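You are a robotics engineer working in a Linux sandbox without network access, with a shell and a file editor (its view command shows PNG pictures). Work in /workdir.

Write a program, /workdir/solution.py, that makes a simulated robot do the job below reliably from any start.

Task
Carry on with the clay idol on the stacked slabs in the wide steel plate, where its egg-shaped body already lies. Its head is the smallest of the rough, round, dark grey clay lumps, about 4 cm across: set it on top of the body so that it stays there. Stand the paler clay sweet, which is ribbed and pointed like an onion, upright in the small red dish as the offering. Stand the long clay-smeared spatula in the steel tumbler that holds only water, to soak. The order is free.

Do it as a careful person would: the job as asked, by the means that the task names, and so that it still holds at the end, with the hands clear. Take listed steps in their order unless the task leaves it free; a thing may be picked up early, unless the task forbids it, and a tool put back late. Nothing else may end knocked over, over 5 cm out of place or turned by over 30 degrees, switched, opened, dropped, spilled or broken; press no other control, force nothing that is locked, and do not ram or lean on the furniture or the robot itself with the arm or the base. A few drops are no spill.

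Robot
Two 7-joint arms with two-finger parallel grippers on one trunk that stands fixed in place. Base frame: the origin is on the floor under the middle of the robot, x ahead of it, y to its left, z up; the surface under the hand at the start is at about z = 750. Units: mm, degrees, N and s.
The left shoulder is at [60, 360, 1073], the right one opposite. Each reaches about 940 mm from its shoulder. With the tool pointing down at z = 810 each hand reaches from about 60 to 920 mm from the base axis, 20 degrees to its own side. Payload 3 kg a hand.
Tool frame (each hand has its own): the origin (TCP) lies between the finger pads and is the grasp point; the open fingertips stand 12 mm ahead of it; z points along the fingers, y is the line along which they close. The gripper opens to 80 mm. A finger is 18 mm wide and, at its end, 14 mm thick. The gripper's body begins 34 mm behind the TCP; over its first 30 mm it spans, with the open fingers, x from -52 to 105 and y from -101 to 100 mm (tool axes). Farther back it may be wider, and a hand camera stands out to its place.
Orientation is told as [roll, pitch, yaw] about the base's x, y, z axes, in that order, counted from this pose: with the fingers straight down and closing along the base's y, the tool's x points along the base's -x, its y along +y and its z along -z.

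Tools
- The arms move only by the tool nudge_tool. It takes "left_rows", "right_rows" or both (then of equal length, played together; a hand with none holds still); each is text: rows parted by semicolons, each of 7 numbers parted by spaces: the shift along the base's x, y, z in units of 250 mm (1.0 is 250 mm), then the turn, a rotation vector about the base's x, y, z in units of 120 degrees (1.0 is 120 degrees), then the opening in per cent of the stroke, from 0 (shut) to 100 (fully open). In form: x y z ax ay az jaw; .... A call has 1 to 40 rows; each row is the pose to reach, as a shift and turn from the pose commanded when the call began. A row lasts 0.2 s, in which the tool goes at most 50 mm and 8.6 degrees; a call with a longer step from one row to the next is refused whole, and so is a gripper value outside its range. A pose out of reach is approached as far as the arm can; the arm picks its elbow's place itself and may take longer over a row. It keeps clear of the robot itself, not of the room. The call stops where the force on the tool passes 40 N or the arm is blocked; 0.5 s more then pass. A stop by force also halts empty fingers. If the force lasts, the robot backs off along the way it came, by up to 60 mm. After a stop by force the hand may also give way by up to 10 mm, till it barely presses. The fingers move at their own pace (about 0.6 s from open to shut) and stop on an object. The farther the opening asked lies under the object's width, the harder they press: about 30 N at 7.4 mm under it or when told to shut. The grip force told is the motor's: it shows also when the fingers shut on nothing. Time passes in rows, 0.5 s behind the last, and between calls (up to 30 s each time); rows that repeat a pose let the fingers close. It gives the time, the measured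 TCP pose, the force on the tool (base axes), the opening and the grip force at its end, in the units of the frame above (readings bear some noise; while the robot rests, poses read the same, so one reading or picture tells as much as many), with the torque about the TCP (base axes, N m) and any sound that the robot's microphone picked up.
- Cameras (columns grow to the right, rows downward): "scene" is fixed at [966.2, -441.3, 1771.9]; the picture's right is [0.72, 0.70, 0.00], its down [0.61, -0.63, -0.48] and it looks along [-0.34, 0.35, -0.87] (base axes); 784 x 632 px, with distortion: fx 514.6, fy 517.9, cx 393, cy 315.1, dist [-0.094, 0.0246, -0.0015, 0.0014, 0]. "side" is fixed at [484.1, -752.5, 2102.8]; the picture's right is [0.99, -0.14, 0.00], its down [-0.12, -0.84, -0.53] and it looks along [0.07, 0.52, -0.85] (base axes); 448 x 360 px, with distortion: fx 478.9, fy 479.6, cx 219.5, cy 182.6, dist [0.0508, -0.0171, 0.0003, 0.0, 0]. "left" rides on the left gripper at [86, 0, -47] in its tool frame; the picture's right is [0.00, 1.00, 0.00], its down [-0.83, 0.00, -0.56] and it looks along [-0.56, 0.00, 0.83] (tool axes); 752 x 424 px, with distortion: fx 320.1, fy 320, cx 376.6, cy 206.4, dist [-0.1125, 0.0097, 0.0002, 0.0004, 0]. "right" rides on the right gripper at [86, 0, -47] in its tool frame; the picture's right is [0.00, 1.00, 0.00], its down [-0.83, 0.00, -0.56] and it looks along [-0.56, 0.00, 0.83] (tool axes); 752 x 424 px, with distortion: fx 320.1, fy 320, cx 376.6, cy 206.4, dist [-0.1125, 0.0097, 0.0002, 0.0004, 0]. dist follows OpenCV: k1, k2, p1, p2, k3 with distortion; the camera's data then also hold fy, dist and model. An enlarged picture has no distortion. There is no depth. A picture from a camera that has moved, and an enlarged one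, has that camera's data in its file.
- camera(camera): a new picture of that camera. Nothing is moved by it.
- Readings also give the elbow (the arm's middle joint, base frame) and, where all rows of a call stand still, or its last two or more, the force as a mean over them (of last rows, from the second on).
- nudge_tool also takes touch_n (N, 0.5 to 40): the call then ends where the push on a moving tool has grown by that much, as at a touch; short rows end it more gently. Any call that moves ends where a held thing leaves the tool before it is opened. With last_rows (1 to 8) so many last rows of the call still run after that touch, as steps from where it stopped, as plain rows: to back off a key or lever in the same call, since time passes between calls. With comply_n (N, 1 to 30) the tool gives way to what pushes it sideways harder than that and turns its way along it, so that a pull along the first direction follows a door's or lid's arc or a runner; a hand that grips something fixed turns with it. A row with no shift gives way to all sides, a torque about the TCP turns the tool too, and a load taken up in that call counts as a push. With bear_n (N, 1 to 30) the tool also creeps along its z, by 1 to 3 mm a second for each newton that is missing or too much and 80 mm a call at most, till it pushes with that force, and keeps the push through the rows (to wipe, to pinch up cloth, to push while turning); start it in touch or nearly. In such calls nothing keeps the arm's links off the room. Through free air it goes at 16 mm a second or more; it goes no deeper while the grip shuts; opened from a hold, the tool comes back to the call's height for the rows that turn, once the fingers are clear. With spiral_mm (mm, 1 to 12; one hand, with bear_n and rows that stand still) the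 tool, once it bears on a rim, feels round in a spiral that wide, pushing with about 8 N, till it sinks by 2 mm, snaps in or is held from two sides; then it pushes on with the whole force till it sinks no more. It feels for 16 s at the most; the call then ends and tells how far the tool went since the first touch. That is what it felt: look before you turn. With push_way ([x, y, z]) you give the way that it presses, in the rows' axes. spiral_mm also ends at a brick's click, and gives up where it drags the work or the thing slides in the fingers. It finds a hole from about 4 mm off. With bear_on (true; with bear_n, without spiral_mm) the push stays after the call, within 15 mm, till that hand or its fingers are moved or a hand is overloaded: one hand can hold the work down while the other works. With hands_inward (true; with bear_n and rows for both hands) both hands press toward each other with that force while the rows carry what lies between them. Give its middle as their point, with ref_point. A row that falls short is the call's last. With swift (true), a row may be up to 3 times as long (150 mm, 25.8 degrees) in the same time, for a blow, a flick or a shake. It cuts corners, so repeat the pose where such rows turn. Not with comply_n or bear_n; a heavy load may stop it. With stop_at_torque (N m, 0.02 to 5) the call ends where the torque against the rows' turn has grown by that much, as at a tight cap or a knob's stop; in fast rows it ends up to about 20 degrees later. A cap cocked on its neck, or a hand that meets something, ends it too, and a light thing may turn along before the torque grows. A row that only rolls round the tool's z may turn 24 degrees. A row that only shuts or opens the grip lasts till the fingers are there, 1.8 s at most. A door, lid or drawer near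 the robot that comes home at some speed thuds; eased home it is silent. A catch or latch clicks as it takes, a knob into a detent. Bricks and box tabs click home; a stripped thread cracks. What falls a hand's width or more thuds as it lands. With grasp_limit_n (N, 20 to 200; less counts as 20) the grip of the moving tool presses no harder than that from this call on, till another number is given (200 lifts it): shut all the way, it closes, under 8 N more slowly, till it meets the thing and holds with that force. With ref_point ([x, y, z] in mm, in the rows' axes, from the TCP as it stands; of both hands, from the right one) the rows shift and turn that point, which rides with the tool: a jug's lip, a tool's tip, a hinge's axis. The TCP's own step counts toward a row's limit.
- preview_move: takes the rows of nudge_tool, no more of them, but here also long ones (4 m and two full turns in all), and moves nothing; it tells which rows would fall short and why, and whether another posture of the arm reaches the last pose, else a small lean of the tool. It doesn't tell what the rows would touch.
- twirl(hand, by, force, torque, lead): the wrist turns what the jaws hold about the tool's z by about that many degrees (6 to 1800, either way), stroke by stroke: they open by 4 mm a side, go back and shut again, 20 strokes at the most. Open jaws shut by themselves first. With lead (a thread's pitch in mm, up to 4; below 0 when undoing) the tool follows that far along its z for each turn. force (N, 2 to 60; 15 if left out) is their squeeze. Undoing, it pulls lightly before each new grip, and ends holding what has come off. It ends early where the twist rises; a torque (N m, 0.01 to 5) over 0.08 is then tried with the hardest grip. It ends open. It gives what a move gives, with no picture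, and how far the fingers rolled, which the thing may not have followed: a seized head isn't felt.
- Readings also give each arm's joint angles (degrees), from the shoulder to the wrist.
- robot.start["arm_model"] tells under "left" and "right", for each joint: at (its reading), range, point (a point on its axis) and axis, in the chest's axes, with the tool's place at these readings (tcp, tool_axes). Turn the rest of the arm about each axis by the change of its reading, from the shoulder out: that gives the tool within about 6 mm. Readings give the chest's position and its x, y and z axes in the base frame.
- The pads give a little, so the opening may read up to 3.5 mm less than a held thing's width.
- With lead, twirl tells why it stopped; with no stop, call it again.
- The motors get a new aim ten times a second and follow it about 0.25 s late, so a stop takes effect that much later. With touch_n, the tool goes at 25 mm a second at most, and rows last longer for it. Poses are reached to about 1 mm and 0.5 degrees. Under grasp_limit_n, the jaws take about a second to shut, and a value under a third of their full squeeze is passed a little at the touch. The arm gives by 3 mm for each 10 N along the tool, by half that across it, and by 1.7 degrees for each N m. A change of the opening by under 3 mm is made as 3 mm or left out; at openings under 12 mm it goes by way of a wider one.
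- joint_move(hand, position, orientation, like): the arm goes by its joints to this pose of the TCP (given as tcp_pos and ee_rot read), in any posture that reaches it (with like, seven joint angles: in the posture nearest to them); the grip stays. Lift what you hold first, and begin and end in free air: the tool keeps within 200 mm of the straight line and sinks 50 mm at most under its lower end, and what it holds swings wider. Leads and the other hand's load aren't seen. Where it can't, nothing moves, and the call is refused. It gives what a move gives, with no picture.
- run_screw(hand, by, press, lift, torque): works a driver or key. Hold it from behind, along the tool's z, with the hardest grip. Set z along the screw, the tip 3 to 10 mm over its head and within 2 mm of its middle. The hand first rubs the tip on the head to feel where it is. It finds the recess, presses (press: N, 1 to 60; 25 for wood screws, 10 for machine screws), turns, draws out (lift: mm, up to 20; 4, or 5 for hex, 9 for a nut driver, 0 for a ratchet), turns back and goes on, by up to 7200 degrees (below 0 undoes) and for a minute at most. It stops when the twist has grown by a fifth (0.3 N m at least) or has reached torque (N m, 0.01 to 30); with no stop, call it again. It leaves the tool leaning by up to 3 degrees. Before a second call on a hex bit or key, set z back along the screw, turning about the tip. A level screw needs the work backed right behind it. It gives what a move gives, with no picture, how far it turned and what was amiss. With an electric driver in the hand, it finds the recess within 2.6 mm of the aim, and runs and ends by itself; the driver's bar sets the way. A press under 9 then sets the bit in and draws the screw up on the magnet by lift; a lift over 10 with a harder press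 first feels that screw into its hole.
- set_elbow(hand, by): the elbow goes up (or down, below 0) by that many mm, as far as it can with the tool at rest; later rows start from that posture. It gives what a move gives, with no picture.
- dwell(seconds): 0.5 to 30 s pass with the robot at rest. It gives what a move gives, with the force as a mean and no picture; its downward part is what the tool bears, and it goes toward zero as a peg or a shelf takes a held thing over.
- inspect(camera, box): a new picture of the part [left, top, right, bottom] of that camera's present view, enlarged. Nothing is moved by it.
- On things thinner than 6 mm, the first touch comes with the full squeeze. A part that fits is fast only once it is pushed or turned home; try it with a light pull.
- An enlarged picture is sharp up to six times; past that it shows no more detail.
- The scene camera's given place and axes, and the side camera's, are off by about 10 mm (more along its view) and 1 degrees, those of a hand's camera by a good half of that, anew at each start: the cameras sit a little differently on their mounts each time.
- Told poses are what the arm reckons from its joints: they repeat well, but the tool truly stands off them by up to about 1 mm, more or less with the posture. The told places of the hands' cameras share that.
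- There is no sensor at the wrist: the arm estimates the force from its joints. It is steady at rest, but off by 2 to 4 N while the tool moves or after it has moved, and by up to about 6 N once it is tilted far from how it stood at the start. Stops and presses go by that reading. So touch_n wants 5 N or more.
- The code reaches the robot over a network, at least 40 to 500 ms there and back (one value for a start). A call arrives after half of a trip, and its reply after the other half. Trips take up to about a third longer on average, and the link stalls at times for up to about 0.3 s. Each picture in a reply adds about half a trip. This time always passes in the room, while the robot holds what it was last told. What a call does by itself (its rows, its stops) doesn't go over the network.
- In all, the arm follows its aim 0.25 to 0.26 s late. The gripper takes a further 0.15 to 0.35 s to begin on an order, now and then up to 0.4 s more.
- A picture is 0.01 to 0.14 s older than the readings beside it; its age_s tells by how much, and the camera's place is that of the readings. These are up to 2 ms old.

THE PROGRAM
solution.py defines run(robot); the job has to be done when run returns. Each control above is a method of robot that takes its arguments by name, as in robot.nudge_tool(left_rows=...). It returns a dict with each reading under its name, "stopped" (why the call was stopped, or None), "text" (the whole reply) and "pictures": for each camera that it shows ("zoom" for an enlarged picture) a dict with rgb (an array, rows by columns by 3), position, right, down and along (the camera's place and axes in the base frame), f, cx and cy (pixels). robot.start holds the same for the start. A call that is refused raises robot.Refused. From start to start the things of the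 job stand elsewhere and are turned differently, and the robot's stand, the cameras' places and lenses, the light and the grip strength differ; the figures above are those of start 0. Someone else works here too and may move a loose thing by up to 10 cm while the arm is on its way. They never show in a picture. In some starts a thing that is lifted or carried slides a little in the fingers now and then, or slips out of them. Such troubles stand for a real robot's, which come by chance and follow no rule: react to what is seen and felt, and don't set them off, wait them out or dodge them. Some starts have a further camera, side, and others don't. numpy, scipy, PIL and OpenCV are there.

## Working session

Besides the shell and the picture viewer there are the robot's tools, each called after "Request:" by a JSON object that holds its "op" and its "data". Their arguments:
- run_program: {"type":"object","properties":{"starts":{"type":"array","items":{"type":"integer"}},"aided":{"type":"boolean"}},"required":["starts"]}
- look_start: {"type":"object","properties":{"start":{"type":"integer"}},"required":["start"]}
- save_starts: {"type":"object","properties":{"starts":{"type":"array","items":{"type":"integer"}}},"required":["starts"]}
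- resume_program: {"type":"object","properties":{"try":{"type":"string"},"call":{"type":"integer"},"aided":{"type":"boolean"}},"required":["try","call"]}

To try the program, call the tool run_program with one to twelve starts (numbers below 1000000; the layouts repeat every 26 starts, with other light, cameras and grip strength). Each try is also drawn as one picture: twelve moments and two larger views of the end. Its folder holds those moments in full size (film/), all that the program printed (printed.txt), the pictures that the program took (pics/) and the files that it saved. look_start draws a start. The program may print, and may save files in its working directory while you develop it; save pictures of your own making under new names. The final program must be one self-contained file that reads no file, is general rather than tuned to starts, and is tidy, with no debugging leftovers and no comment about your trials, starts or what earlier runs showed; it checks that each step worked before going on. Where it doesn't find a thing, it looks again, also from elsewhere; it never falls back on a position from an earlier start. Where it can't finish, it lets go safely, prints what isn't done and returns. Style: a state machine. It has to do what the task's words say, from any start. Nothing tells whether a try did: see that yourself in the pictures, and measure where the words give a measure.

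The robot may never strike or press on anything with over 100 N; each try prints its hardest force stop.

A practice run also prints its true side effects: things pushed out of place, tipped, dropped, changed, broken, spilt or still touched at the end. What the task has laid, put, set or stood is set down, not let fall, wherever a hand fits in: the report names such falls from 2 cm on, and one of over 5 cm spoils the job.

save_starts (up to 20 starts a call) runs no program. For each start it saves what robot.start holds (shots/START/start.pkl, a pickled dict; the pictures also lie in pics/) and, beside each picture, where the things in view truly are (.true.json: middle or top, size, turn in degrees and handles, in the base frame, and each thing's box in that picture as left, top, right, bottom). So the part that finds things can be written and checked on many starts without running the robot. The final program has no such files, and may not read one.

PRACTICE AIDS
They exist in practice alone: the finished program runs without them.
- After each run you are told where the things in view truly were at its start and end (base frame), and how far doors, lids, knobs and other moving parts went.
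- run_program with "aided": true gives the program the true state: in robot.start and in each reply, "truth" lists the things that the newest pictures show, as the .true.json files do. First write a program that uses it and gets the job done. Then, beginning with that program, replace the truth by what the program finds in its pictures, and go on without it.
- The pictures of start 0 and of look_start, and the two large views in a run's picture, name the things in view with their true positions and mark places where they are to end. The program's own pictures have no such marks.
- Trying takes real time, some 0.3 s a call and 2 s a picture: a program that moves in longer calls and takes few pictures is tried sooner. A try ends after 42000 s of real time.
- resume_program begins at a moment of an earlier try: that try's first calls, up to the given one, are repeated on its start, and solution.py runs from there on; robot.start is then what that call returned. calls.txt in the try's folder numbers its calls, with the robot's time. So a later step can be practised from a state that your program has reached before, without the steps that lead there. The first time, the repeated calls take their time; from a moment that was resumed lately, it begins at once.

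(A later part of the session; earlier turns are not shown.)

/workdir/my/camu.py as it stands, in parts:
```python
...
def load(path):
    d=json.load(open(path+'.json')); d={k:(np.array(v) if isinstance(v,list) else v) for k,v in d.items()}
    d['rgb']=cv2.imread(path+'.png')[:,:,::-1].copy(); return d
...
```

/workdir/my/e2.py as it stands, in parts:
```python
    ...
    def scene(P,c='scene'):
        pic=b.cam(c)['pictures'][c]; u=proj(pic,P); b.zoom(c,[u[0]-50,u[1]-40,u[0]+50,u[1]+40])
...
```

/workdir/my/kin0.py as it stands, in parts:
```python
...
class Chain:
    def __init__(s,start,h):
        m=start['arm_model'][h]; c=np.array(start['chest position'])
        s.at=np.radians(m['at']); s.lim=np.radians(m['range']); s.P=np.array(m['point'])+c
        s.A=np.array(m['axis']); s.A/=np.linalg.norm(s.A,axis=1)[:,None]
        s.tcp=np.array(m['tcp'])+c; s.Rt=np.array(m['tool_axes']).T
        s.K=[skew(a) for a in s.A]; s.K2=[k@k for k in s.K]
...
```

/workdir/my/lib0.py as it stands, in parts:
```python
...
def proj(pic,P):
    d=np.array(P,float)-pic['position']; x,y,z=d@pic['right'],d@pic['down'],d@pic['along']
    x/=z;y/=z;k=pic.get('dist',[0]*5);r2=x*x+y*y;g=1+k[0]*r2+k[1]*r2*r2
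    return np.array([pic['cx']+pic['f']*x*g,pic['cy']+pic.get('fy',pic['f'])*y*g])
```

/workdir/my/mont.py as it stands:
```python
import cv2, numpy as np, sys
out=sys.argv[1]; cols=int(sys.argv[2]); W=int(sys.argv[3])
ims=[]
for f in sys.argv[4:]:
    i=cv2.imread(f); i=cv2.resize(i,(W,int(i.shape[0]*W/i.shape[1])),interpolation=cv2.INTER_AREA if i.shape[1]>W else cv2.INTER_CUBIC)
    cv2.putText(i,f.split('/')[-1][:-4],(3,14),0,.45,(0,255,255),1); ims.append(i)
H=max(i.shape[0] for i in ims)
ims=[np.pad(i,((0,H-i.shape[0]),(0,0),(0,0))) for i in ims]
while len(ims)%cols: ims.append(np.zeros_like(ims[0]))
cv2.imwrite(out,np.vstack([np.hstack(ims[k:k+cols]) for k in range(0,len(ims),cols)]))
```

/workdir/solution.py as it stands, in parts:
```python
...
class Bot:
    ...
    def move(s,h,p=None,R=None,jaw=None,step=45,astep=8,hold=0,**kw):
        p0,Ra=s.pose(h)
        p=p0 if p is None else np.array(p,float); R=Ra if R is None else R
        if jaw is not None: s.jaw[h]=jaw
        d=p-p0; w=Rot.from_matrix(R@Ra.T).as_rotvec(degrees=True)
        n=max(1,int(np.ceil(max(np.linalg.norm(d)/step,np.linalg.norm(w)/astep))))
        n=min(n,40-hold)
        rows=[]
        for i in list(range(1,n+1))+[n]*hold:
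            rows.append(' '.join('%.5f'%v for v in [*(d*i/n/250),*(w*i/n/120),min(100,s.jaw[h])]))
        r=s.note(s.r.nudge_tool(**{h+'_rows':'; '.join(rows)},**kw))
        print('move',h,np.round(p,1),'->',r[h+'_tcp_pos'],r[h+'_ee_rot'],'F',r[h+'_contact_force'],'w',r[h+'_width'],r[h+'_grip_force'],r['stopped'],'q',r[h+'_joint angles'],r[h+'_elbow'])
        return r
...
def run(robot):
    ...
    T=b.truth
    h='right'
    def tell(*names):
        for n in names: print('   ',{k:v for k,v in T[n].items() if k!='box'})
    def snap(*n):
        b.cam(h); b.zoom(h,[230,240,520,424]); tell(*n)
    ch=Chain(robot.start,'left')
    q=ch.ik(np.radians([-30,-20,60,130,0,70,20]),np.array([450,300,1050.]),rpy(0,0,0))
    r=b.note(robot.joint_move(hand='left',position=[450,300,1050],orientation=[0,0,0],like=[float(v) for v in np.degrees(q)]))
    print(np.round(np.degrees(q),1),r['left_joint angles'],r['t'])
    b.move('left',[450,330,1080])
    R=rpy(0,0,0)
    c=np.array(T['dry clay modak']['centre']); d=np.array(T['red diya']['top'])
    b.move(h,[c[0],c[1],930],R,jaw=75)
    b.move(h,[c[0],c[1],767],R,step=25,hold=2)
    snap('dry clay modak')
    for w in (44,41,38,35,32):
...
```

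View /workdir/my/a.png

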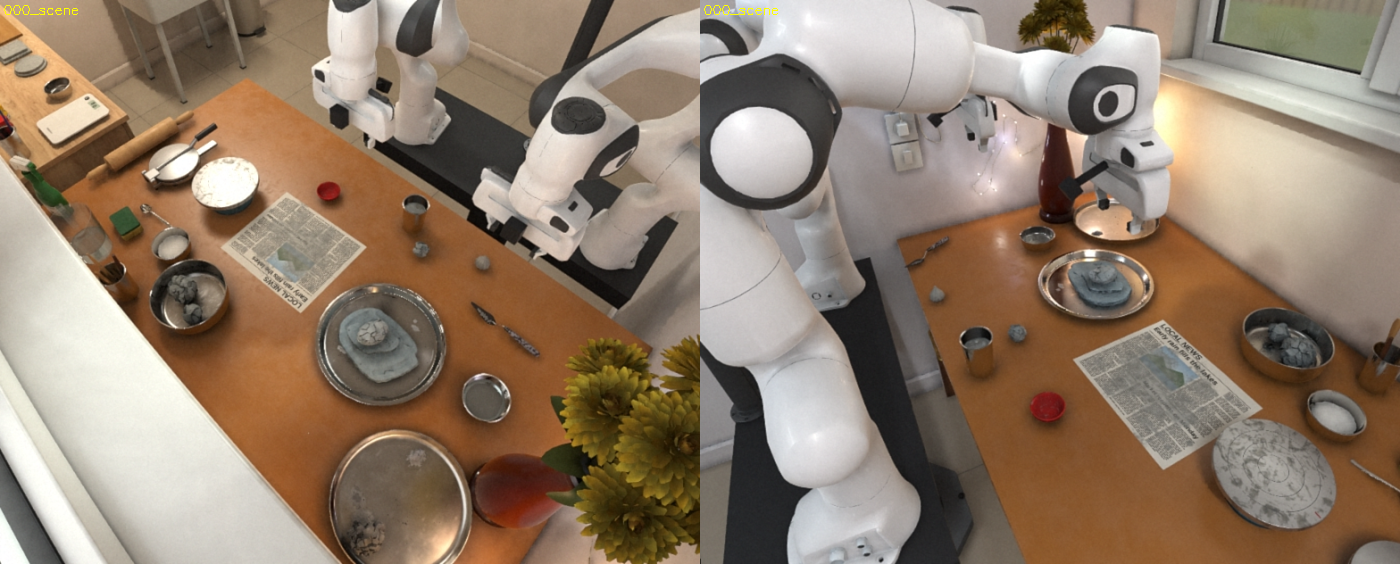

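```bash
mkdir -p /workdir/my/parts; cd /workdir/my/parts; cat > p1_kin.py <<'E'
# --------------------------------------------------------------------------- geometry

def unit(v):
    v = np.asarray(v, float)
    return v / np.linalg.norm(v, axis=-1, keepdims=True)


def turn(axis, degrees):
    return Rotation.from_rotvec(unit(axis) * degrees, degrees=True).as_matrix()


def heading(degrees):
    return np.array([np.cos(np.radians(degrees)), np.sin(np.radians(degrees)), 0.0])


def bearing(v):
    return float(np.degrees(np.arctan2(v[1], v[0])))


def at(point, z):
    return np.array([point[0], point[1], z], float)


def apart(a, b):
    """Distance as seen from above."""
    return float(np.hypot(a[0] - b[0], a[1] - b[1]))


def attitude(yaw, lean=0.0):
    """Tool axes for a yaw; a positive lean points the fingers toward the camera's side."""
    return turn(UP, yaw) @ turn([0, 1, 0], lean) @ FINGERS_DOWN


# --------------------------------------------------------------------------- arm model

def tool_balls(opening, outward):
    """Balls (x, y, z, radius) in the tool frame that cover the fingers, gripper and camera."""
    half = opening / 2
    balls = []
    for s in (-1, 1):
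        balls += [(x, s * (half + 7), z, 7) for x in (-3, 3) for z in (5, -6)]
        balls += [(0, s * (half + 15), z, 11) for z in (-19, -31)]
        balls += [(13 * s, y, -42, 8) for y in np.linspace(-93, 93, 11)]
        balls += [(-44, 13 * s, z, 8) for z in (-42, -68)]
        balls += [(97, 11 * s, -44, 10), (104, 11 * s, -60, 10), (75, 11 * s, -58, 10)]
    balls += [(0, y, -72, 30) for y in np.linspace(-73, 73, 5)]
    balls += [(92, 0, -60, 21), (65, 0, -80, 13), (45, 0, -95, 13),
              (0, 0, -125, 46), (0, 60 * outward, -128, 32)]
    return np.array(balls, float)


class Chain:
    """Kinematics of one arm, for many postures at once."""

    def __init__(self, start, side):
        model = start["arm_model"][side]
        chest = np.array(start["chest position"])
        self.outward = 1 if side == "left" else -1
        self.zero = np.radians(model["at"])
        self.limits = np.radians(model["range"]) + np.radians([5, -5])
        self.limits[3] = np.clip(self.limits[3], *np.radians([38, 163]))
        self.points = np.array(model["point"]) + chest
        self.axes = unit(model["axis"])
        self.tcp = np.array(model["tcp"]) + chest
        self.tool = np.array(model["tool_axes"]).T
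        self.shoulder = self.points[0]
        self.cross = np.array([np.cross(np.eye(3), a) for a in self.axes])
        self.link_of, self.link_balls = self._link_balls()

    def _link_balls(self):
        shoulder, upper, elbow, wrist = self.points[[1, 2, 3, 5]]
        fore = self.axes[4] * np.sign(self.axes[4] @ (wrist - elbow))
        inward = -self.outward * self.axes[5] * np.sign(self.axes[5][1])
        balls = [(2, shoulder + (upper - shoulder) * s, 62) for s in (0.5, 0.75)]
        balls += [(3, elbow + self.axes[3] * s, 60) for s in (-55, 0, 55)]
        balls += [(4, wrist - fore * s, 62) for s in (340, 280, 220)]
        balls += [(4, wrist - fore * s + inward * 80, 42) for s in (160, 110, 60)]
        balls += [(4, wrist + inward * 75, 57), (5, wrist, 57)]
        balls += [(5, self.tcp - self.tool[:, 2] * s, 50) for s in (170, 210, 250)]
        return np.array([b[0] for b in balls]), np.array([[*b[1], b[2]] for b in balls])

    def links(self, q):
        """Turn and shift of every link from where it stood at the model's readings."""
        d = (q - self.zero)[:, :, None, None]
        own = np.eye(3) + np.sin(d) * self.cross + (1 - np.cos(d)) * (self.cross @ self.cross)
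        move = self.points - np.einsum("nkij,kj->nki", own, self.points)
        for k in range(1, 7):
            move[:, k] = move[:, k - 1] + np.einsum("nij,nj->ni", own[:, k - 1], move[:, k])
            own[:, k] = own[:, k - 1] @ own[:, k]
        return own, move

    def pose(self, q):
        turns, shifts = self.links(q[None])
        return turns[0, 6] @ self.tcp + shifts[0, 6], turns[0, 6] @ self.tool

    def balls(self, q, carried):
        """Centres and radii of the balls on the links, followed by those riding on the tool."""
        turns, shifts = self.links(q)
        arm = np.einsum("nkij,kj->nki", turns[:, self.link_of], self.link_balls[:, :3])
        tool = np.einsum("nij,kj->nki", turns[:, 6], carried[:, :3] @ self.tool.T + self.tcp)
        centres = np.concatenate([arm + shifts[:, self.link_of], tool + shifts[:, 6:]], axis=1)
        return centres, np.r_[self.link_balls[:, 3], carried[:, 3]]

    def solve(self, q, place, axes, steps):
        """Least joint motion toward the poses, as the arm does it. Tells which were reached."""
        for _ in range(steps):
            turns, shifts = self.links(q)
            tcp = turns[:, 6] @ self.tcp + shifts[:, 6]
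            spin = np.einsum("nkij,kj->nki", turns, self.axes)
            pivots = np.einsum("nkij,kj->nki", turns, self.points) + shifts
            rows = np.concatenate([np.cross(spin, tcp[:, None] - pivots) / 1000, spin], axis=2)
            twist = Rotation.from_matrix(axes @ (turns[:, 6] @ self.tool).transpose(0, 2, 1))
            error = np.concatenate([(place - tcp) / 1000, twist.as_rotvec()], axis=1)
            gram = rows.transpose(0, 2, 1) @ rows + 1e-4 * np.eye(6)
            step = (rows @ np.linalg.solve(gram, error[:, :, None]))[:, :, 0]
            step /= np.maximum(1, np.abs(step).max(axis=1, keepdims=True) / 0.35)
            q = np.clip(q + step, *self.limits.T)
        return q, np.abs(error).max(axis=1) < 5e-4

    def seeds(self, place):
        """Postures with the elbow up, swung to either side, that face the place."""
        facing = -self.outward * bearing(place - self.shoulder)
        return np.radians([[facing - 0.75 * swing, 20, swing, 115, 0, 50, roll]
                           for swing in (-75, -45, -20, 0, 20, 45, 75) for roll in (-130, 30)])


class Room:
    """What the arms have to keep clear of: the table, the side wall and upright cylinders."""

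    def __init__(self):
        self.wall = np.inf
        self.posts = {}

    def put(self, name, *cylinders):
        """A cylinder is x, y, radius, top and, if it does not stand on the table, bottom."""
        self.posts[name] = np.array([(*c, 0.0)[:5] for c in cylinders], float).reshape(-1, 5)

    def drop(self, name):
        self.posts.pop(name, None)

    def gaps(self, centres, radii, ignore=()):
        """Each ball's distance to the nearest of the things and the wall."""
        fittings = np.interp(centres[..., 2] + radii, [TABLE + 100, TABLE + 230], [4, WALL_FITTINGS])
        gap = self.wall - fittings - centres[..., 1] - radii
        for name, posts in self.posts.items():
            if name not in ignore:
                for post in posts:
                    gap = np.minimum(gap, post_gap(centres, radii, post))
        return gap


def post_gap(centres, radii, post):
    x, y, radius, top, bottom = post
    across = np.hypot(centres[..., 0] - x, centres[..., 1] - y) - radius
    along = np.maximum(centres[..., 2] - top, bottom - centres[..., 2])
    outside = np.hypot(np.maximum(across, 0), np.maximum(along, 0))
    return outside + np.minimum(np.maximum(across, along), 0) - radii


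E
cat > p0_head.py <<'E'
"""Set the head on the clay idol, stand the sweet in the red dish and the spatula in the tumbler."""
import cv2
import numpy as np
from scipy import ndimage
from scipy.optimize import least_squares
from scipy.spatial.transform import Rotation

TABLE = 750.0
UP = np.array([0.0, 0.0, 1.0])
FINGERS_DOWN = np.diag([-1.0, 1.0, -1.0])
LENS = np.array([86.0, 0.0, -47.0])      # the hand camera's place in the tool frame
WALL_FITTINGS = 42.0                     # sockets, plugs and leads stand out from the wall


E
cd /workdir; cat > my/ov.py <<'E'
import sys,pickle; sys.path.insert(0,'/workdir/my')
exec(open('/workdir/my/parts/p0_head.py').read()+open('/workdir/my/parts/p1_kin.py').read())
from lib0 import proj
out=[]
for s in (7,31):
    st=pickle.load(open(f'/workdir/shots/{s}/start.pkl','rb')); pic=st['pictures']['scene']; im=pic['rgb'][:,:,::-1].copy()
    for h in ('left','right'):
        c=Chain(st,h); C,r=c.balls(c.zero[None],tool_balls(80,c.outward))
        for P,rr in zip(C[0],r):
            u=proj(pic,P); d=(P-pic['position'])@pic['along']
            if d>100 and np.abs(u).max()<1200: cv2.circle(im,(int(u[0]),int(u[1])),int(rr*pic['f']/d),(0,200,0) if h=='left' else (0,0,255),1)
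    out.append(im[:430])
cv2.imwrite('/workdir/my/a.png',np.hstack(out))
E
python3 my/ov.py
```

```text
(no output)
```

View /workdir/my/a.png

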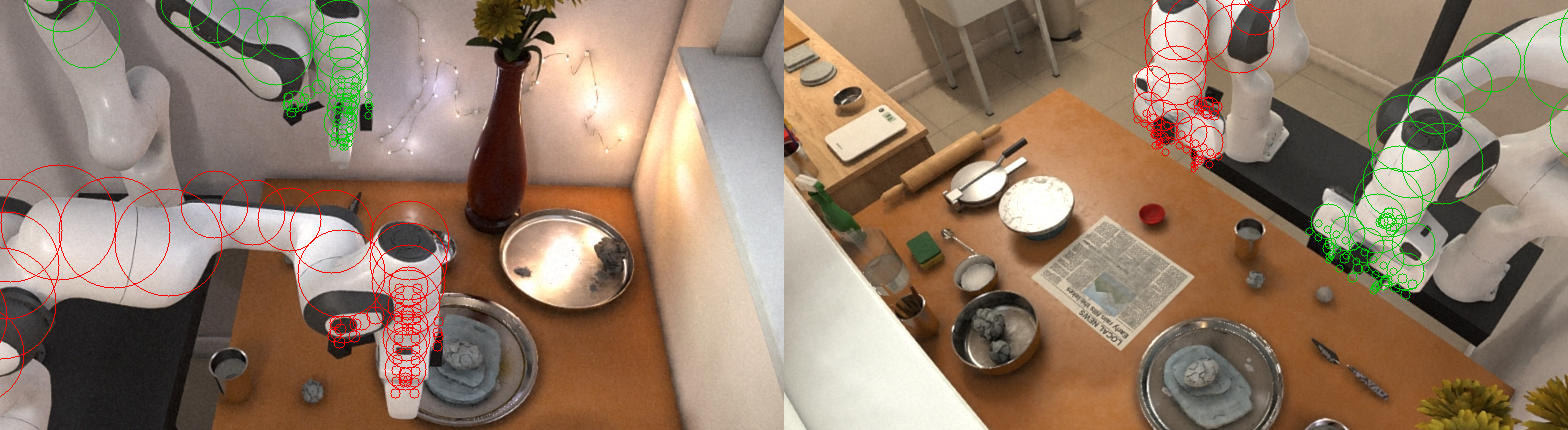

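```bash
cd /workdir/my/parts; cat > p2_hand.py <<'E'
# --------------------------------------------------------------------------- motion

class Setback(Exception):
    """A step did not work out; the state machine looks again and goes on from there."""


class Hand:
    """One arm with its gripper and camera."""

    def __init__(self, rig, side):
        self.rig, self.side = rig, side
        self.chain = Chain(rig.reply, side)
        self.other = None
        self.load = NO_LOAD
        self.opening = min(80.0, self.width)
        self.place, self.axes = self.measured()
        self.lens_error = np.zeros(3)

    # readings

    def read(self, name):
        return self.rig.reply[f"{self.side}_{name}"]

    @property
    def posture(self):
        return np.radians(self.read("joint angles"))

    @property
    def width(self):
        return self.read("width")

    @property
    def squeeze(self):
        return self.read("grip_force")

    def measured(self):
        axes = Rotation.from_euler("xyz", self.read("ee_rot"), degrees=True).as_matrix()
        return np.array(self.read("tcp_pos"), float), axes @ FINGERS_DOWN

    # planning

    def clearance(self, q, opening=None, load=None, ignore=()):
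        """For each posture, how far the arm and its load are from touching anything."""
        tool = tool_balls(self.opening if opening is None else opening, self.chain.outward)
        tool[tool[:, 2] < -34, 3] += 4
        load = self.load if load is None else load
        centres, radii = self.chain.balls(q, np.vstack([tool, load]))
        links = len(self.chain.link_of)
        radii[:links] += 8
        gap = np.minimum(self.rig.room.gaps(centres, radii, ignore), centres[..., 2] - radii - TABLE)
        gap = np.minimum(gap, post_gap(centres, radii, MAST))
        for hand in (self, self.other):
            column = (*hand.chain.shoulder[:2], 100, hand.chain.shoulder[2] + 70, 0)
            gap[:, 8:] = np.minimum(gap[:, 8:], post_gap(centres[:, 8:], radii[8:], column))
        least = gap.min(axis=1)
        other = self.other.chain
        bulky = np.vstack([tool_balls(80, other.outward), self.other.load])
        far, far_radii = other.balls(self.other.posture[None], bulky[bulky[:, 3] > 20])
        beside = [(centre, radius + 35) for centre, radius in zip(far[0], far_radii)]
        beside += [(centres[:, k:k + 1], radii[k]) for k in range(7)]
        for k, (centre, radius) in enumerate(beside):
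            first = 0 if k < len(far_radii) else links
            gaps = np.linalg.norm(centres[:, first:] - centre, axis=2) - radii[first:] - radius
            least = np.minimum(least, gaps.min(axis=1))
        return least

    def follow(self, q, start, end, **scene):
        """Predict straight tool moves: the last postures and the least clearance on the way."""
        twist = Rotation.from_matrix(end[1] @ start[1].transpose(0, 2, 1)).as_rotvec()
        steps = int(max(np.linalg.norm(end[0] - start[0], axis=1).max() / 20,
                        np.linalg.norm(twist, axis=1).max() / 0.1)) + 1
        least = np.full(len(q), np.inf)
        for s in np.arange(1, steps + 1) / steps:
            axes = Rotation.from_rotvec(twist * s).as_matrix() @ start[1]
            q, reached = self.chain.solve(q, start[0] + (end[0] - start[0]) * s, axes, 4)
            least = np.minimum(least, np.where(reached, self.clearance(q, **scene), -np.inf))
        return q, least

    def rank(self, options, **scene):
        """Options are (cost, poses): a pose to swing to, then poses reached in straight lines.

        Gives (cost, index of the option, posture for its first pose) for all that are free.
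        """
        seeds = [np.vstack([self.chain.seeds(poses[0][0]), self.posture]) for _, poses in options]
        which = np.repeat(np.arange(len(options)), len(seeds[0]))
        stages = [tuple(np.array([poses[k][part] for _, poses in options]) for part in (0, 1))
                  for k in range(len(options[0][1]))]
        first, free = self.chain.solve(np.vstack(seeds), stages[0][0][which], stages[0][1][which], 24)
        first, which = first[free], which[free]
        if not len(first):
            return []
        least = self.clearance(first, **{**scene, "ignore": ()}) - FREE_AIR
        q = first
        strain = self.strain(q)
        for start, end in zip(stages, stages[1:]):
            q, gap = self.follow(q, (start[0][which], start[1][which]),
                                 (end[0][which], end[1][which]), **scene)
            least = np.minimum(least, gap)
            strain = np.maximum(strain, self.strain(q))
        own = scene.get("roomy", 0)
        cost = (np.array([c for c, _ in options])[which] + strain
                + 0.15 * np.abs(first - self.posture).sum(axis=1))
        return sorted(((cost[k], which[k], first[k]) for k in np.flatnonzero(least >= 0)),
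                      key=lambda entry: entry[0])

    def strain(self, q):
        """A cost for postures near a joint's limit, a stretched arm or a locked wrist."""
        slack = np.minimum(q - self.chain.limits[:, 0], self.chain.limits[:, 1] - q)
        near = np.clip(1 - slack / np.radians(15), 0, None)
        locked = np.abs(np.sin(q[:, 4])) * np.exp(-(q[:, 5] / 0.45) ** 2)
        return 1.5 * (near ** 2).sum(axis=1) + 0.5 * locked + 0.3 * np.abs(q[:, 4])

    def route(self, goal):
        """Postures that lead to the goal through free air by plain joint moves, or None."""
        start = self.posture
        ends = self.clearance(np.array([start, goal]))

        def free(path):
            legs = [np.linspace(a, b, int(np.abs(b - a).max() / 0.03) + 2) for a, b in zip(path, path[1:])]
            q = np.vstack(legs)
            away = [np.abs(q - end).max(axis=1) for end in (start, goal)]
            need = np.minimum(ends[0] - 2 + 60 * away[0], ends[1] - 2 + 60 * away[1])
            return (self.clearance(q) >= np.minimum(need, WAY_CLEAR)).all()

        def raised(q, by):
            place, axes = self.chain.pose(q)
            return self.chain.solve(q[None], place + by * UP, axes[None], 12)[0][0]

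        middle = (start + goal) / 2
        paths = [[start, goal]]
        for by in (50, 100, 170, 260):
            paths += [[start, raised(middle, by), goal], [start, raised(start, by), goal],
                      [start, raised(goal, by), goal],
                      [start, raised(start, by), raised(goal, by), goal]]
        for path in paths:
            if free(path):
                return path[1:]
        dice = np.random.default_rng(0)
        vias = np.clip(raised(middle, 150) + dice.normal(0, 0.45, (400, 7)), *self.chain.limits.T)
        vias = vias[self.clearance(vias) > 2 * WAY_CLEAR]
        leave, arrive = raised(start, 60), raised(goal, 60)
        for via in sorted(vias, key=lambda q: np.abs(q - middle).sum())[:40]:
            for path in ([start, via, goal], [start, leave, via, arrive, goal]):
                if free(path):
                    return path[1:]
        return None

    # moving

    def go(self, options, **scene):
        """Swing to the first pose of the best option that can be reached; gives its index."""
        for _, index, posture in self.rank(options, **scene)[:8]:
            if self.travel(posture):
                return index
        raise Setback(f"the {self.side} arm finds no free way")

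    def travel(self, goal):
        for _ in range(3):
            path = self.route(goal)
            if path is None:
                return False
            if all(self.swing(posture) for posture in path):
                return True
        return False

    def swing(self, goal):
        """Go to a posture in a straight line of the joints. Tells whether it got there."""
        start = self.posture
        parts = int(np.abs(goal - start).max() / np.radians(75)) + 1
        for posture in np.linspace(start, goal, parts + 1)[1:]:
            place, axes = self.chain.pose(posture)
            angles = Rotation.from_matrix(axes @ FINGERS_DOWN).as_euler("xyz", degrees=True)
            try:
                stopped = self.rig.call("joint_move", hand=self.side, position=place.tolist(),
                                        orientation=angles.tolist(), like=np.degrees(posture).tolist())
            except self.rig.robot.Refused as refusal:
                note("refused", refusal)
                return False
            self.place, self.axes = self.measured() if stopped else (place, axes)
            if stopped:
                raise Setback(stopped)
            if np.abs(self.posture - posture).max() > np.radians(8):
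                note("other posture", np.degrees(posture).round(), self.read("joint angles"))
                return False
        return True

    def glide(self, place=None, axes=None, opening=None, pace=25.0, rest=0, **limits):
        """Move the tool in a straight line, by `pace` mm a row. Gives the reason of a stop."""
        place = self.place if place is None else np.array(place, float)
        axes = self.axes if axes is None else axes
        self.opening = self.opening if opening is None else float(np.clip(opening, 0, 80))
        shift = place - self.place
        twist = Rotation.from_matrix(axes @ self.axes.T).as_rotvec(degrees=True)
        count = int(max(np.linalg.norm(shift) / pace, np.linalg.norm(twist) / 6)) + 1
        count = min(count, 40 - rest)
        shares = [k / count for k in range(1, count + 1)] + [1.0] * rest
        rows = "; ".join(" ".join(f"{v:.5f}" for v in (*shift * s / 250, *twist * s / 120,
                                                      self.opening / 0.8)) for s in shares)
        stopped = self.rig.call("nudge_tool", **{f"{self.side}_rows": rows}, **limits)
        self.place, self.axes = self.measured() if stopped else (place, axes)
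        return stopped

    def can_glide(self, place, axes=None, **scene):
        axes = self.axes if axes is None else axes
        _, least = self.follow(self.posture[None], (self.place[None], self.axes[None]),
                               (np.array([place], float), axes[None]), **scene)
        return least[0] >= 0

    def park(self):
        """Fold the arm up over its own shoulder, out of the other one's way."""
        if np.abs(self.posture - PARKED).max() > 0.1 and not self.travel(PARKED):
            raise Setback(f"the {self.side} arm cannot get out of the way")


class Rig:
    """The robot's controls, its latest readings and the room."""

    def __init__(self, robot):
        self.robot = robot
        self.reply = robot.start
        self.room = Room()
        self.left, self.right = Hand(self, "left"), Hand(self, "right")
        self.left.other, self.right.other = self.right, self.left

    def call(self, control, **arguments):
        self.reply = getattr(self.robot, control)(**arguments)
        trace(self, control, arguments, self.reply)
        return self.reply["stopped"]


E
cat >> p0_head.py <<'E'
NO_LOAD = np.zeros((0, 4))
MAST = (-166.0, 0.0, 35.0, 2000.0, 0.0)  # the robot's own mast, as a cylinder
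FREE_AIR = 8.0                           # clearance at the ends of a swing
WAY_CLEAR = 22.0                         # clearance on the way
PARKED = np.radians([5, -30, 0, 125, 0, 80, 5])


E
cat > dbg.py <<'E'
TRUTH={}
def note(*a): print('   #',*a)
def take_truth(r):
    for x in r.get('truth') or []: TRUTH[x['name']]=x
def trace(rig,control,a,r):
    take_truth(r)
    h=a.get('hand') or ('left' if 'left_rows' in a else 'right')
    extra={k:v for k,v in a.items() if k in('touch_n','grasp_limit_n','bear_n')}
    print('%.1f'%r['t'],control[:5],h,r[h+'_tcp_pos'],r[h+'_ee_rot'],'F',r[h+'_contact_force'],'w',r[h+'_width'],r[h+'_grip_force'],extra or '',(r['stopped'] or '')[:110], np.round(r[h+'_joint angles']).astype(int) if control=='joint_move' else '')
def tell(*names):
    for n in names:
        t=TRUTH.get(n)
        if t: print('      T',n,t.get('centre',t.get('top')),t.get('yaw'),t.get('tilt'),t.get('top_z',t.get('foot_top_z')))
E
cd /workdir; cat > my/e4.py <<'E'
def pr(pic,P):
    d=np.array(P,float)-pic['position']; x,y,z=d@pic['right'],d@pic['down'],d@pic['along']
    x/=z;y/=z;k=pic.get('dist',[0]*5);r2=x*x+y*y;g=1+k[0]*r2+k[1]*r2*r2
    return np.array([pic['cx']+pic['f']*x*g,pic['cy']+pic.get('fy',pic['f'])*y*g])
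def C(n): return np.array(TRUTH[n].get('centre',TRUTH[n].get('top')),float)
def room_from_truth(rig):
    rm=rig.room; b=C('clay ball'); rm.wall=548+b[1]-6
    rm.put('vase',(b[0]+79,b[1]+432,66,1177),(b[0]+79,b[1]+415,130,1450,1150))
    rm.put('bowl',(b[0]-62,b[1]+292,55,787)); rm.put('plate',(b[0]-9,b[1]+20,160,770)); rm.put('idol',(*b[:2],45,820))
    rm.put('tumbler',(*C('rinsing tumbler')[:2],36,849)); rm.put('dish',(*C('red diya')[:2],36,774))
    rm.put('head',(*C('small stock lump')[:2],23,C('small stock lump')[2]+21)); rm.put('sweet',(*C('dry clay modak')[:2],20,C('dry clay modak')[2]+23))
    s=C('clay spatula'); d=heading(TRUTH['clay spatula']['yaw']); rm.put('spatula',*[(*(s+d*k)[:2],16,785) for k in range(-90,91,30)])
def shot(rig,hand,P=None,half=None):
    r=rig.robot.camera(camera=hand); take_truth(r); pic=r['pictures'][hand]
    if P is not None:
        u=pr(pic,P); k=half*pic['f']/((np.array(P)-pic['position'])@pic['along'])
        rig.robot.inspect(camera=hand,box=[int(u[0]-k*1.77),int(u[1]-k),int(u[0]+k*1.77),int(u[1]+k)])
def look_opts(P,dist,slant,yaws):
    o=[]
    for yw in yaws:
        R=attitude(yw,34-slant); o.append((0,[(P-R@np.array([-.56,0,.83])*dist-R@LENS,R)]))
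    return o
E
cat > my/e4b.py <<'E'
def run(robot):
    take_truth(robot.start); rig=Rig(robot); room_from_truth(rig); L,R=rig.left,rig.right
    R.park(); s=C('clay spatula'); yw=TRUTH['clay spatula']['yaw']
    for slant,yaws in [(0,[yw+90,yw-90]),(34,[yw+90]),(34,[yw-90]),(70,[yw+90,yw-90])]:
        try:
            L.go(look_opts(s,230 if slant<60 else 300,slant,yaws)); shot(rig,'left',s,65)
        except Setback as e: print(e)
    m=C('dry clay modak')
    for slant in (0,34,70):
        L.go(look_opts(m,230 if slant<60 else 300,slant,range(-180,180,30))); shot(rig,'left',m,35)
    c=C('small stock lump')
    opts=[(0,[(at(c,870),attitude(y)),(at(c,768),attitude(y))]) for y in range(-180,180,15)]
    L.glide(opening=62); L.go(opts,ignore=('head',))
    L.glide(at(c,790)); L.glide(at(c,768),touch_n=6)
    for w in (50,47,44,41,38,35,32):
        L.glide(opening=w,rest=1,grasp_limit_n=20)
        if L.squeeze>6: break
    rig.call('dwell',seconds=3); print(L.width,L.squeeze)
    L.glide(at(c,870)); shot(rig,'left'); tell('small stock lump'); L.load=np.array([[0,0,0,22.]]); rig.room.drop('head')
    b=C('clay ball')+[0,7,0]
    L.go([(0,[(at(b,920),attitude(y)),(at(b,835),attitude(y))]) for y in range(-180,180,15)],ignore=('idol',))
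    L.glide(at(b,848)); L.glide(at(b,825),pace=2,touch_n=5); shot(rig,'left'); tell('small stock lump','clay ball')
    L.glide(opening=60,rest=2); L.load=NO_LOAD; L.glide(at(b,920)); rig.call('dwell',seconds=10); shot(rig,'left',b+[0,0,20],50); tell('small stock lump','clay ball')
    L.park()
E
cat my/parts/p0_head.py my/parts/dbg.py my/parts/p1_kin.py my/parts/p2_hand.py my/e4.py my/e4b.py > solution.py
```

```text
(no output)
```

Request:
{"op": "run_program", "data": {"starts": [1], "aided": true}}

```text
start 1: the program ran to its end; ended at 83 s after 48 calls; force stops 0; side effects: none; picture: runs/006_start1/film.png
truly, at the start (base frame, mm): small stock lump middle [445.0, -20.0, 766.0]; clay ball middle [730.0, 56.0, 797.0]; dry clay modak middle [350.0, -45.0, 772.0], turned -12.0 degrees; red diya top [487.0, -474.0, 756.0], turned -2.0 degrees; clay spatula middle [349.0, 208.0, 765.0], turned -95.0 degrees; rinsing tumbler middle [408.0, -139.0, 799.0], turned -105.0 degrees; small steel bowl middle [668.0, 348.0, 768.0], turned -90.0 degrees; small clay slab middle [730.0, 56.0, 774.0]; large clay slab middle [732.0, 74.0, 761.0]; yellow flower bunch middle [809.0, 471.0, 1105.0], turned -90.0 degrees; wide steel plate middle [721.0, 75.0, 759.0], turned -90.0 degrees; red lamp dish middle [487.0, -474.0, 762.0], turned -2.0 degrees; tall vase middle [809.0, 488.0, 963.0], turned -90.0 degrees; newspaper sheet middle [675.0, -295.0, 750.0], its own corners [[532.0, -142.0, 750.0], [548.0, -462.0, 751.0], [818.0, -448.0, 750.0], [801.0, -128.0, 751.0]], 100% lying open; clay scrap middle [868.0, 309.0, 757.0]; wheel head middle [680.0, -575.0, 815.0], turned to 0.0 degrees (shut 0.0, open 360.0)
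truly, at the end (base frame, mm): small stock lump middle [804.0, 170.0, 771.0]; clay ball middle [730.0, 56.0, 796.0]; dry clay modak middle [350.0, -45.0, 772.0], turned -12.0 degrees; red diya top [487.0, -474.0, 756.0], turned -2.0 degrees; clay spatula middle [349.0, 208.0, 765.0], turned -95.0 degrees; rinsing tumbler middle [408.0, -139.0, 799.0], turned -105.0 degrees; string lights lead middle [428.0, 585.0, 1170.0]; string lights plug middle [350.0, 585.0, 1110.0], turned 0.0 degrees; socket switch middle [350.0, 583.0, 1022.0], turned to 8.0 degrees (shut -8.0, open 8.0); yellow flower bunch middle [809.0, 471.0, 1105.0], turned -90.0 degrees
truly, parts that move: wheel head turns from 0 (shut) to 360 (open) degrees: 0 at the start, 0 to 0 on the way, 0 at the end; socket switch turns from -8 (shut) to 8 (open) degrees: 8 at the start, 8 to 8 on the way, 8 at the end; left table drawer slides from 0 (shut) to 320 (open) mm: 0 at the start, 0 to 0 on the way, 0 at the end
 left [510.7, 47.3, 887.4] [-0.1, -35.9, -149.9] F [0.4, 0.3, -0.4] w 61.9 0.0   
37.4 joint left [444.8, -19.5, 869.6] [0.1, 0.1, -165.1] F [-0.7, 1.6, -0.6] w 61.9 0.0   [  44   17    1  130    0   33 -120]
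39.0 nudge left [444.6, -19.9, 790.7] [0.1, 0.1, -165.1] F [0.6, 1.5, 0.1] w 61.9 0.0   
40.6 nudge left [444.5, -19.5, 768.3] [0.1, 0.1, -165.1] F [-1.9, 2.3, 0.7] w 61.9 0.0 {'touch_n': 6}  
42.3 nudge left [444.4, -19.4, 768.2] [0.1, 0.0, -165.1] F [-1.7, 2.3, 0.7] w 50.1 0.1 {'grasp_limit_n': 20}  
44.0 nudge left [444.4, -19.4, 768.2] [0.1, 0.0, -165.1] F [-1.8, 2.4, 0.6] w 47.0 0.1 {'grasp_limit_n': 20}  
45.6 nudge left [444.4, -19.4, 768.2] [0.1, 0.0, -165.1] F [-1.9, 2.4, 0.7] w 44.0 0.1 {'grasp_limit_n': 20}  
46.7 nudge left [444.4, -19.4, 768.3] [0.1, 0.0, -165.1] F [-1.9, 2.5, 0.7] w 41.2 0.5 {'grasp_limit_n': 20}  
48.3 nudge left [444.4, -19.4, 768.3] [0.1, 0.0, -165.1] F [-2.1, 2.3, 0.7] w 38.9 4.4 {'grasp_limit_n': 20}  
49.6 nudge left [444.4, -19.5, 768.4] [0.2, 0.0, -165.1] F [-1.8, 2.0, 0.9] w 37.0 8.9 {'grasp_limit_n': 20}  
53.4 dwell right [467.0, -324.3, 1237.9] [0.4, -5.1, 0.0] F [-0.4, 1.3, -0.8] w 80.1 0.1   
37.0 9.1
55.1 nudge left [444.9, -19.4, 870.0] [0.1, 0.0, -165.1] F [-0.5, 0.1, -0.5] w 36.7 8.7   
      T small stock lump [446.0, -20.0, 868.0] None None 887.0
58.3 joint left [730.3, 63.1, 919.8] [0.0, -0.1, -150.0] F [-1.0, 0.7, -1.3] w 36.7 8.7   [  24   42    0   79    0   59 -126]
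59.6 nudge left [730.1, 62.5, 848.3] [0.1, 0.0, -150.0] F [-1.6, 0.6, -0.3] w 36.7 8.8   
62.6 nudge left [731.0, 62.9, 833.5] [0.0, 0.0, -150.0] F [-1.0, -1.0, 1.2] w 36.7 7.7 {'touch_n': 5} stopped in row 11 (left hand): the force on the tool changed by as much as was asked; the commanded pose now l 
      T small stock lump [732.0, 63.0, 832.0] None None 851.0
      T clay ball [730.0, 56.0, 796.0] None None 817.0
64.7 nudge left [729.7, 63.1, 833.6] [0.0, 0.0, -150.0] F [0.2, -0.2, 0.0] w 59.6 0.1   
66.3 nudge left [728.6, 63.5, 919.9] [0.1, 0.1, -150.0] F [-1.6, 0.5, 1.5] w 59.6 0.0   
77.1 dwell right [467.1, -324.3, 1237.9] [0.4, -5.1, 0.0] F [1.5, 1.4, -1.2] w 80.1 0.1   
      T small stock lump [804.0, 170.0, 771.0] None None 791.0
      T clay ball [730.0, 56.0, 796.0] None None 817.0
80.4 joint left [642.6, 210.1, 1135.5] [2.6, -0.8, -75.1] F [-0.2, -0.4, -1.3] w 59.6 0.1   [ 15   6  -1 102  -1  69 -60]
82.8 joint left [466.7, 324.7, 1238.3] [-0.6, -4.9, 0.0] F [0.3, -0.5, -1.4] w 59.6 0.0   [  5 -30   0 125   0  80   5]
```

```bash
cd /workdir; cat runs/006*/printed.txt | cut -c1-200
```

```text
1.4 joint right [467.1, -324.9, 1238.3] [0.3, -5.2, -0.1] F [-1.4, 0.4, -1.2] w 80.1 0.1   [  5 -30   0 125   0  80   5]
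3.2 joint left [393.3, 204.2, 908.2] [0.0, 34.1, -5.1] F [0.3, -0.9, 1.0] w 80.1 0.0   [ 12   4   9 138   9  71  11]
the left arm finds no free way
6.4 joint left [395.3, 208.6, 902.1] [-18.8, 12.7, -66.6] F [-0.1, -0.3, 0.7] w 80.1 0.1   [ 12  -2  10 146   6  58 -46]
8.6 joint left [395.6, 208.5, 902.8] [-10.7, -3.7, -124.2] F [-0.6, 1.7, -1.7] w 80.1 0.0   [  15   -8    9  154    4   45 -104]
10.9 joint left [392.1, 204.3, 908.5] [-0.1, 0.0, 175.0] F [-0.2, 1.8, -0.4] w 80.1 0.1   [  26  -13   -2  162   -1   32 -159]
14.3 joint left [533.3, 191.7, 880.1] [0.0, -36.1, 174.8] F [0.1, 0.3, -0.4] w 80.1 0.1   [  12   28    5  107    5   80 -170]
17.6 joint left [503.5, 98.1, 891.2] [-31.6, -16.8, -128.7] F [2.1, 1.3, -1.7] w 80.1 0.0   [  21   28    7  105    5   81 -108]
20.0 joint left [454.2, 10.2, 902.9] [-30.7, 16.5, -86.1] F [0.0, 0.9, 0.6] w 80.1 0.1   [ 29  28  10 103   5  82 -44]
22.4 joint left [388.6, -67.2, 914.6] [0.3, 34.1, -29.6] F [0.0, 1.0, -0.4] w 80.1 0.1   [ 38  29  13 100   5  83  19]
25.6 joint left [312.5, -23.3, 916.1] [-0.1, -0.1, -29.8] F [-0.2, -0.9, -0.7] w 80.1 0.0   [ 42   0  15 145   0  35  27]
29.1 joint left [399.2, 1.5, 866.0] [-17.1, 1.0, -90.6] F [-0.4, -0.8, 0.2] w 80.1 0.2   [ 11  19  33 129   1  48 -48]
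31.8 joint left [510.9, 47.5, 887.6] [0.0, -35.9, -150.1] F [1.2, 0.6, -0.9] w 80.1 0.1   [ -22   39   52  113    0   61 -121]
33.8 nudge left [510.7, 47.3, 887.4] [-0.1, -35.9, -149.9] F [0.4, 0.3, -0.4] w 61.9 0.0   
37.4 joint left [444.8, -19.5, 869.6] [0.1, 0.1, -165.1] F [-0.7, 1.6, -0.6] w 61.9 0.0   [  44   17    1  130    0   33 -120]
39.0 nudge left [444.6, -19.9, 790.7] [0.1, 0.1, -165.1] F [0.6, 1.5, 0.1] w 61.9 0.0   
40.6 nudge left [444.5, -19.5, 768.3] [0.1, 0.1, -165.1] F [-1.9, 2.3, 0.7] w 61.9 0.0 {'touch_n': 6}  
42.3 nudge left [444.4, -19.4, 768.2] [0.1, 0.0, -165.1] F [-1.7, 2.3, 0.7] w 50.1 0.1 {'grasp_limit_n': 20}  
44.0 nudge left [444.4, -19.4, 768.2] [0.1, 0.0, -165.1] F [-1.8, 2.4, 0.6] w 47.0 0.1 {'grasp_limit_n': 20}  
45.6 nudge left [444.4, -19.4, 768.2] [0.1, 0.0, -165.1] F [-1.9, 2.4, 0.7] w 44.0 0.1 {'grasp_limit_n': 20}  
46.7 nudge left [444.4, -19.4, 768.3] [0.1, 0.0, -165.1] F [-1.9, 2.5, 0.7] w 41.2 0.5 {'grasp_limit_n': 20}  
48.3 nudge left [444.4, -19.4, 768.3] [0.1, 0.0, -165.1] F [-2.1, 2.3, 0.7] w 38.9 4.4 {'grasp_limit_n': 20}  
49.6 nudge left [444.4, -19.5, 768.4] [0.2, 0.0, -165.1] F [-1.8, 2.0, 0.9] w 37.0 8.9 {'grasp_limit_n': 20}  
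53.4 dwell right [467.0, -324.3, 1237.9] [0.4, -5.1, 0.0] F [-0.4, 1.3, -0.8] w 80.1 0.1   
37.0 9.1
55.1 nudge left [444.9, -19.4, 870.0] [0.1, 0.0, -165.1] F [-0.5, 0.1, -0.5] w 36.7 8.7   
      T small stock lump [446.0, -20.0, 868.0] None None 887.0
58.3 joint left [730.3, 63.1, 919.8] [0.0, -0.1, -150.0] F [-1.0, 0.7, -1.3] w 36.7 8.7   [  24   42    0   79    0   59 -126]
59.6 nudge left [730.1, 62.5, 848.3] [0.1, 0.0, -150.0] F [-1.6, 0.6, -0.3] w 36.7 8.8   
62.6 nudge left [731.0, 62.9, 833.5] [0.0, 0.0, -150.0] F [-1.0, -1.0, 1.2] w 36.7 7.7 {'touch_n': 5} stopped in row 11 (left hand): the force on the tool changed by as much as was asked; the commande
      T small stock lump [732.0, 63.0, 832.0] None None 851.0
      T clay ball [730.0, 56.0, 796.0] None None 817.0
64.7 nudge left [729.7, 63.1, 833.6] [0.0, 0.0, -150.0] F [0.2, -0.2, 0.0] w 59.6 0.1   
66.3 nudge left [728.6, 63.5, 919.9] [0.1, 0.1, -150.0] F [-1.6, 0.5, 1.5] w 59.6 0.0   
77.1 dwell right [467.1, -324.3, 1237.9] [0.4, -5.1, 0.0] F [1.5, 1.4, -1.2] w 80.1 0.1   
      T small stock lump [804.0, 170.0, 771.0] None None 791.0
      T clay ball [730.0, 56.0, 796.0] None None 817.0
80.4 joint left [642.6, 210.1, 1135.5] [2.6, -0.8, -75.1] F [-0.2, -0.4, -1.3] w 59.6 0.1   [ 15   6  -1 102  -1  69 -60]
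82.8 joint left [466.7, 324.7, 1238.3] [-0.6, -4.9, 0.0] F [0.3, -0.5, -1.4] w 59.6 0.0   [  5 -30   0 125   0  80   5]
```

```bash
cd /workdir; P=runs/006_start1/pics; ls $P | grep png | tr '\n' ' '; python3 my/mont.py my/a.png 2 752 $(ls $P/*zoom.png | sed -n '1,6p')
```

```text
000_left.png 000_right.png 000_scene.png 000_side.png 003_left.png 004_zoom.png 009_left.png 010_zoom.png 013_left.png 014_zoom.png 019_left.png 021_zoom.png 023_left.png 024_zoom.png 028_left.png 029_zoom.png 046_left.png 051_left.png 056_left.png 057_zoom.png 
```

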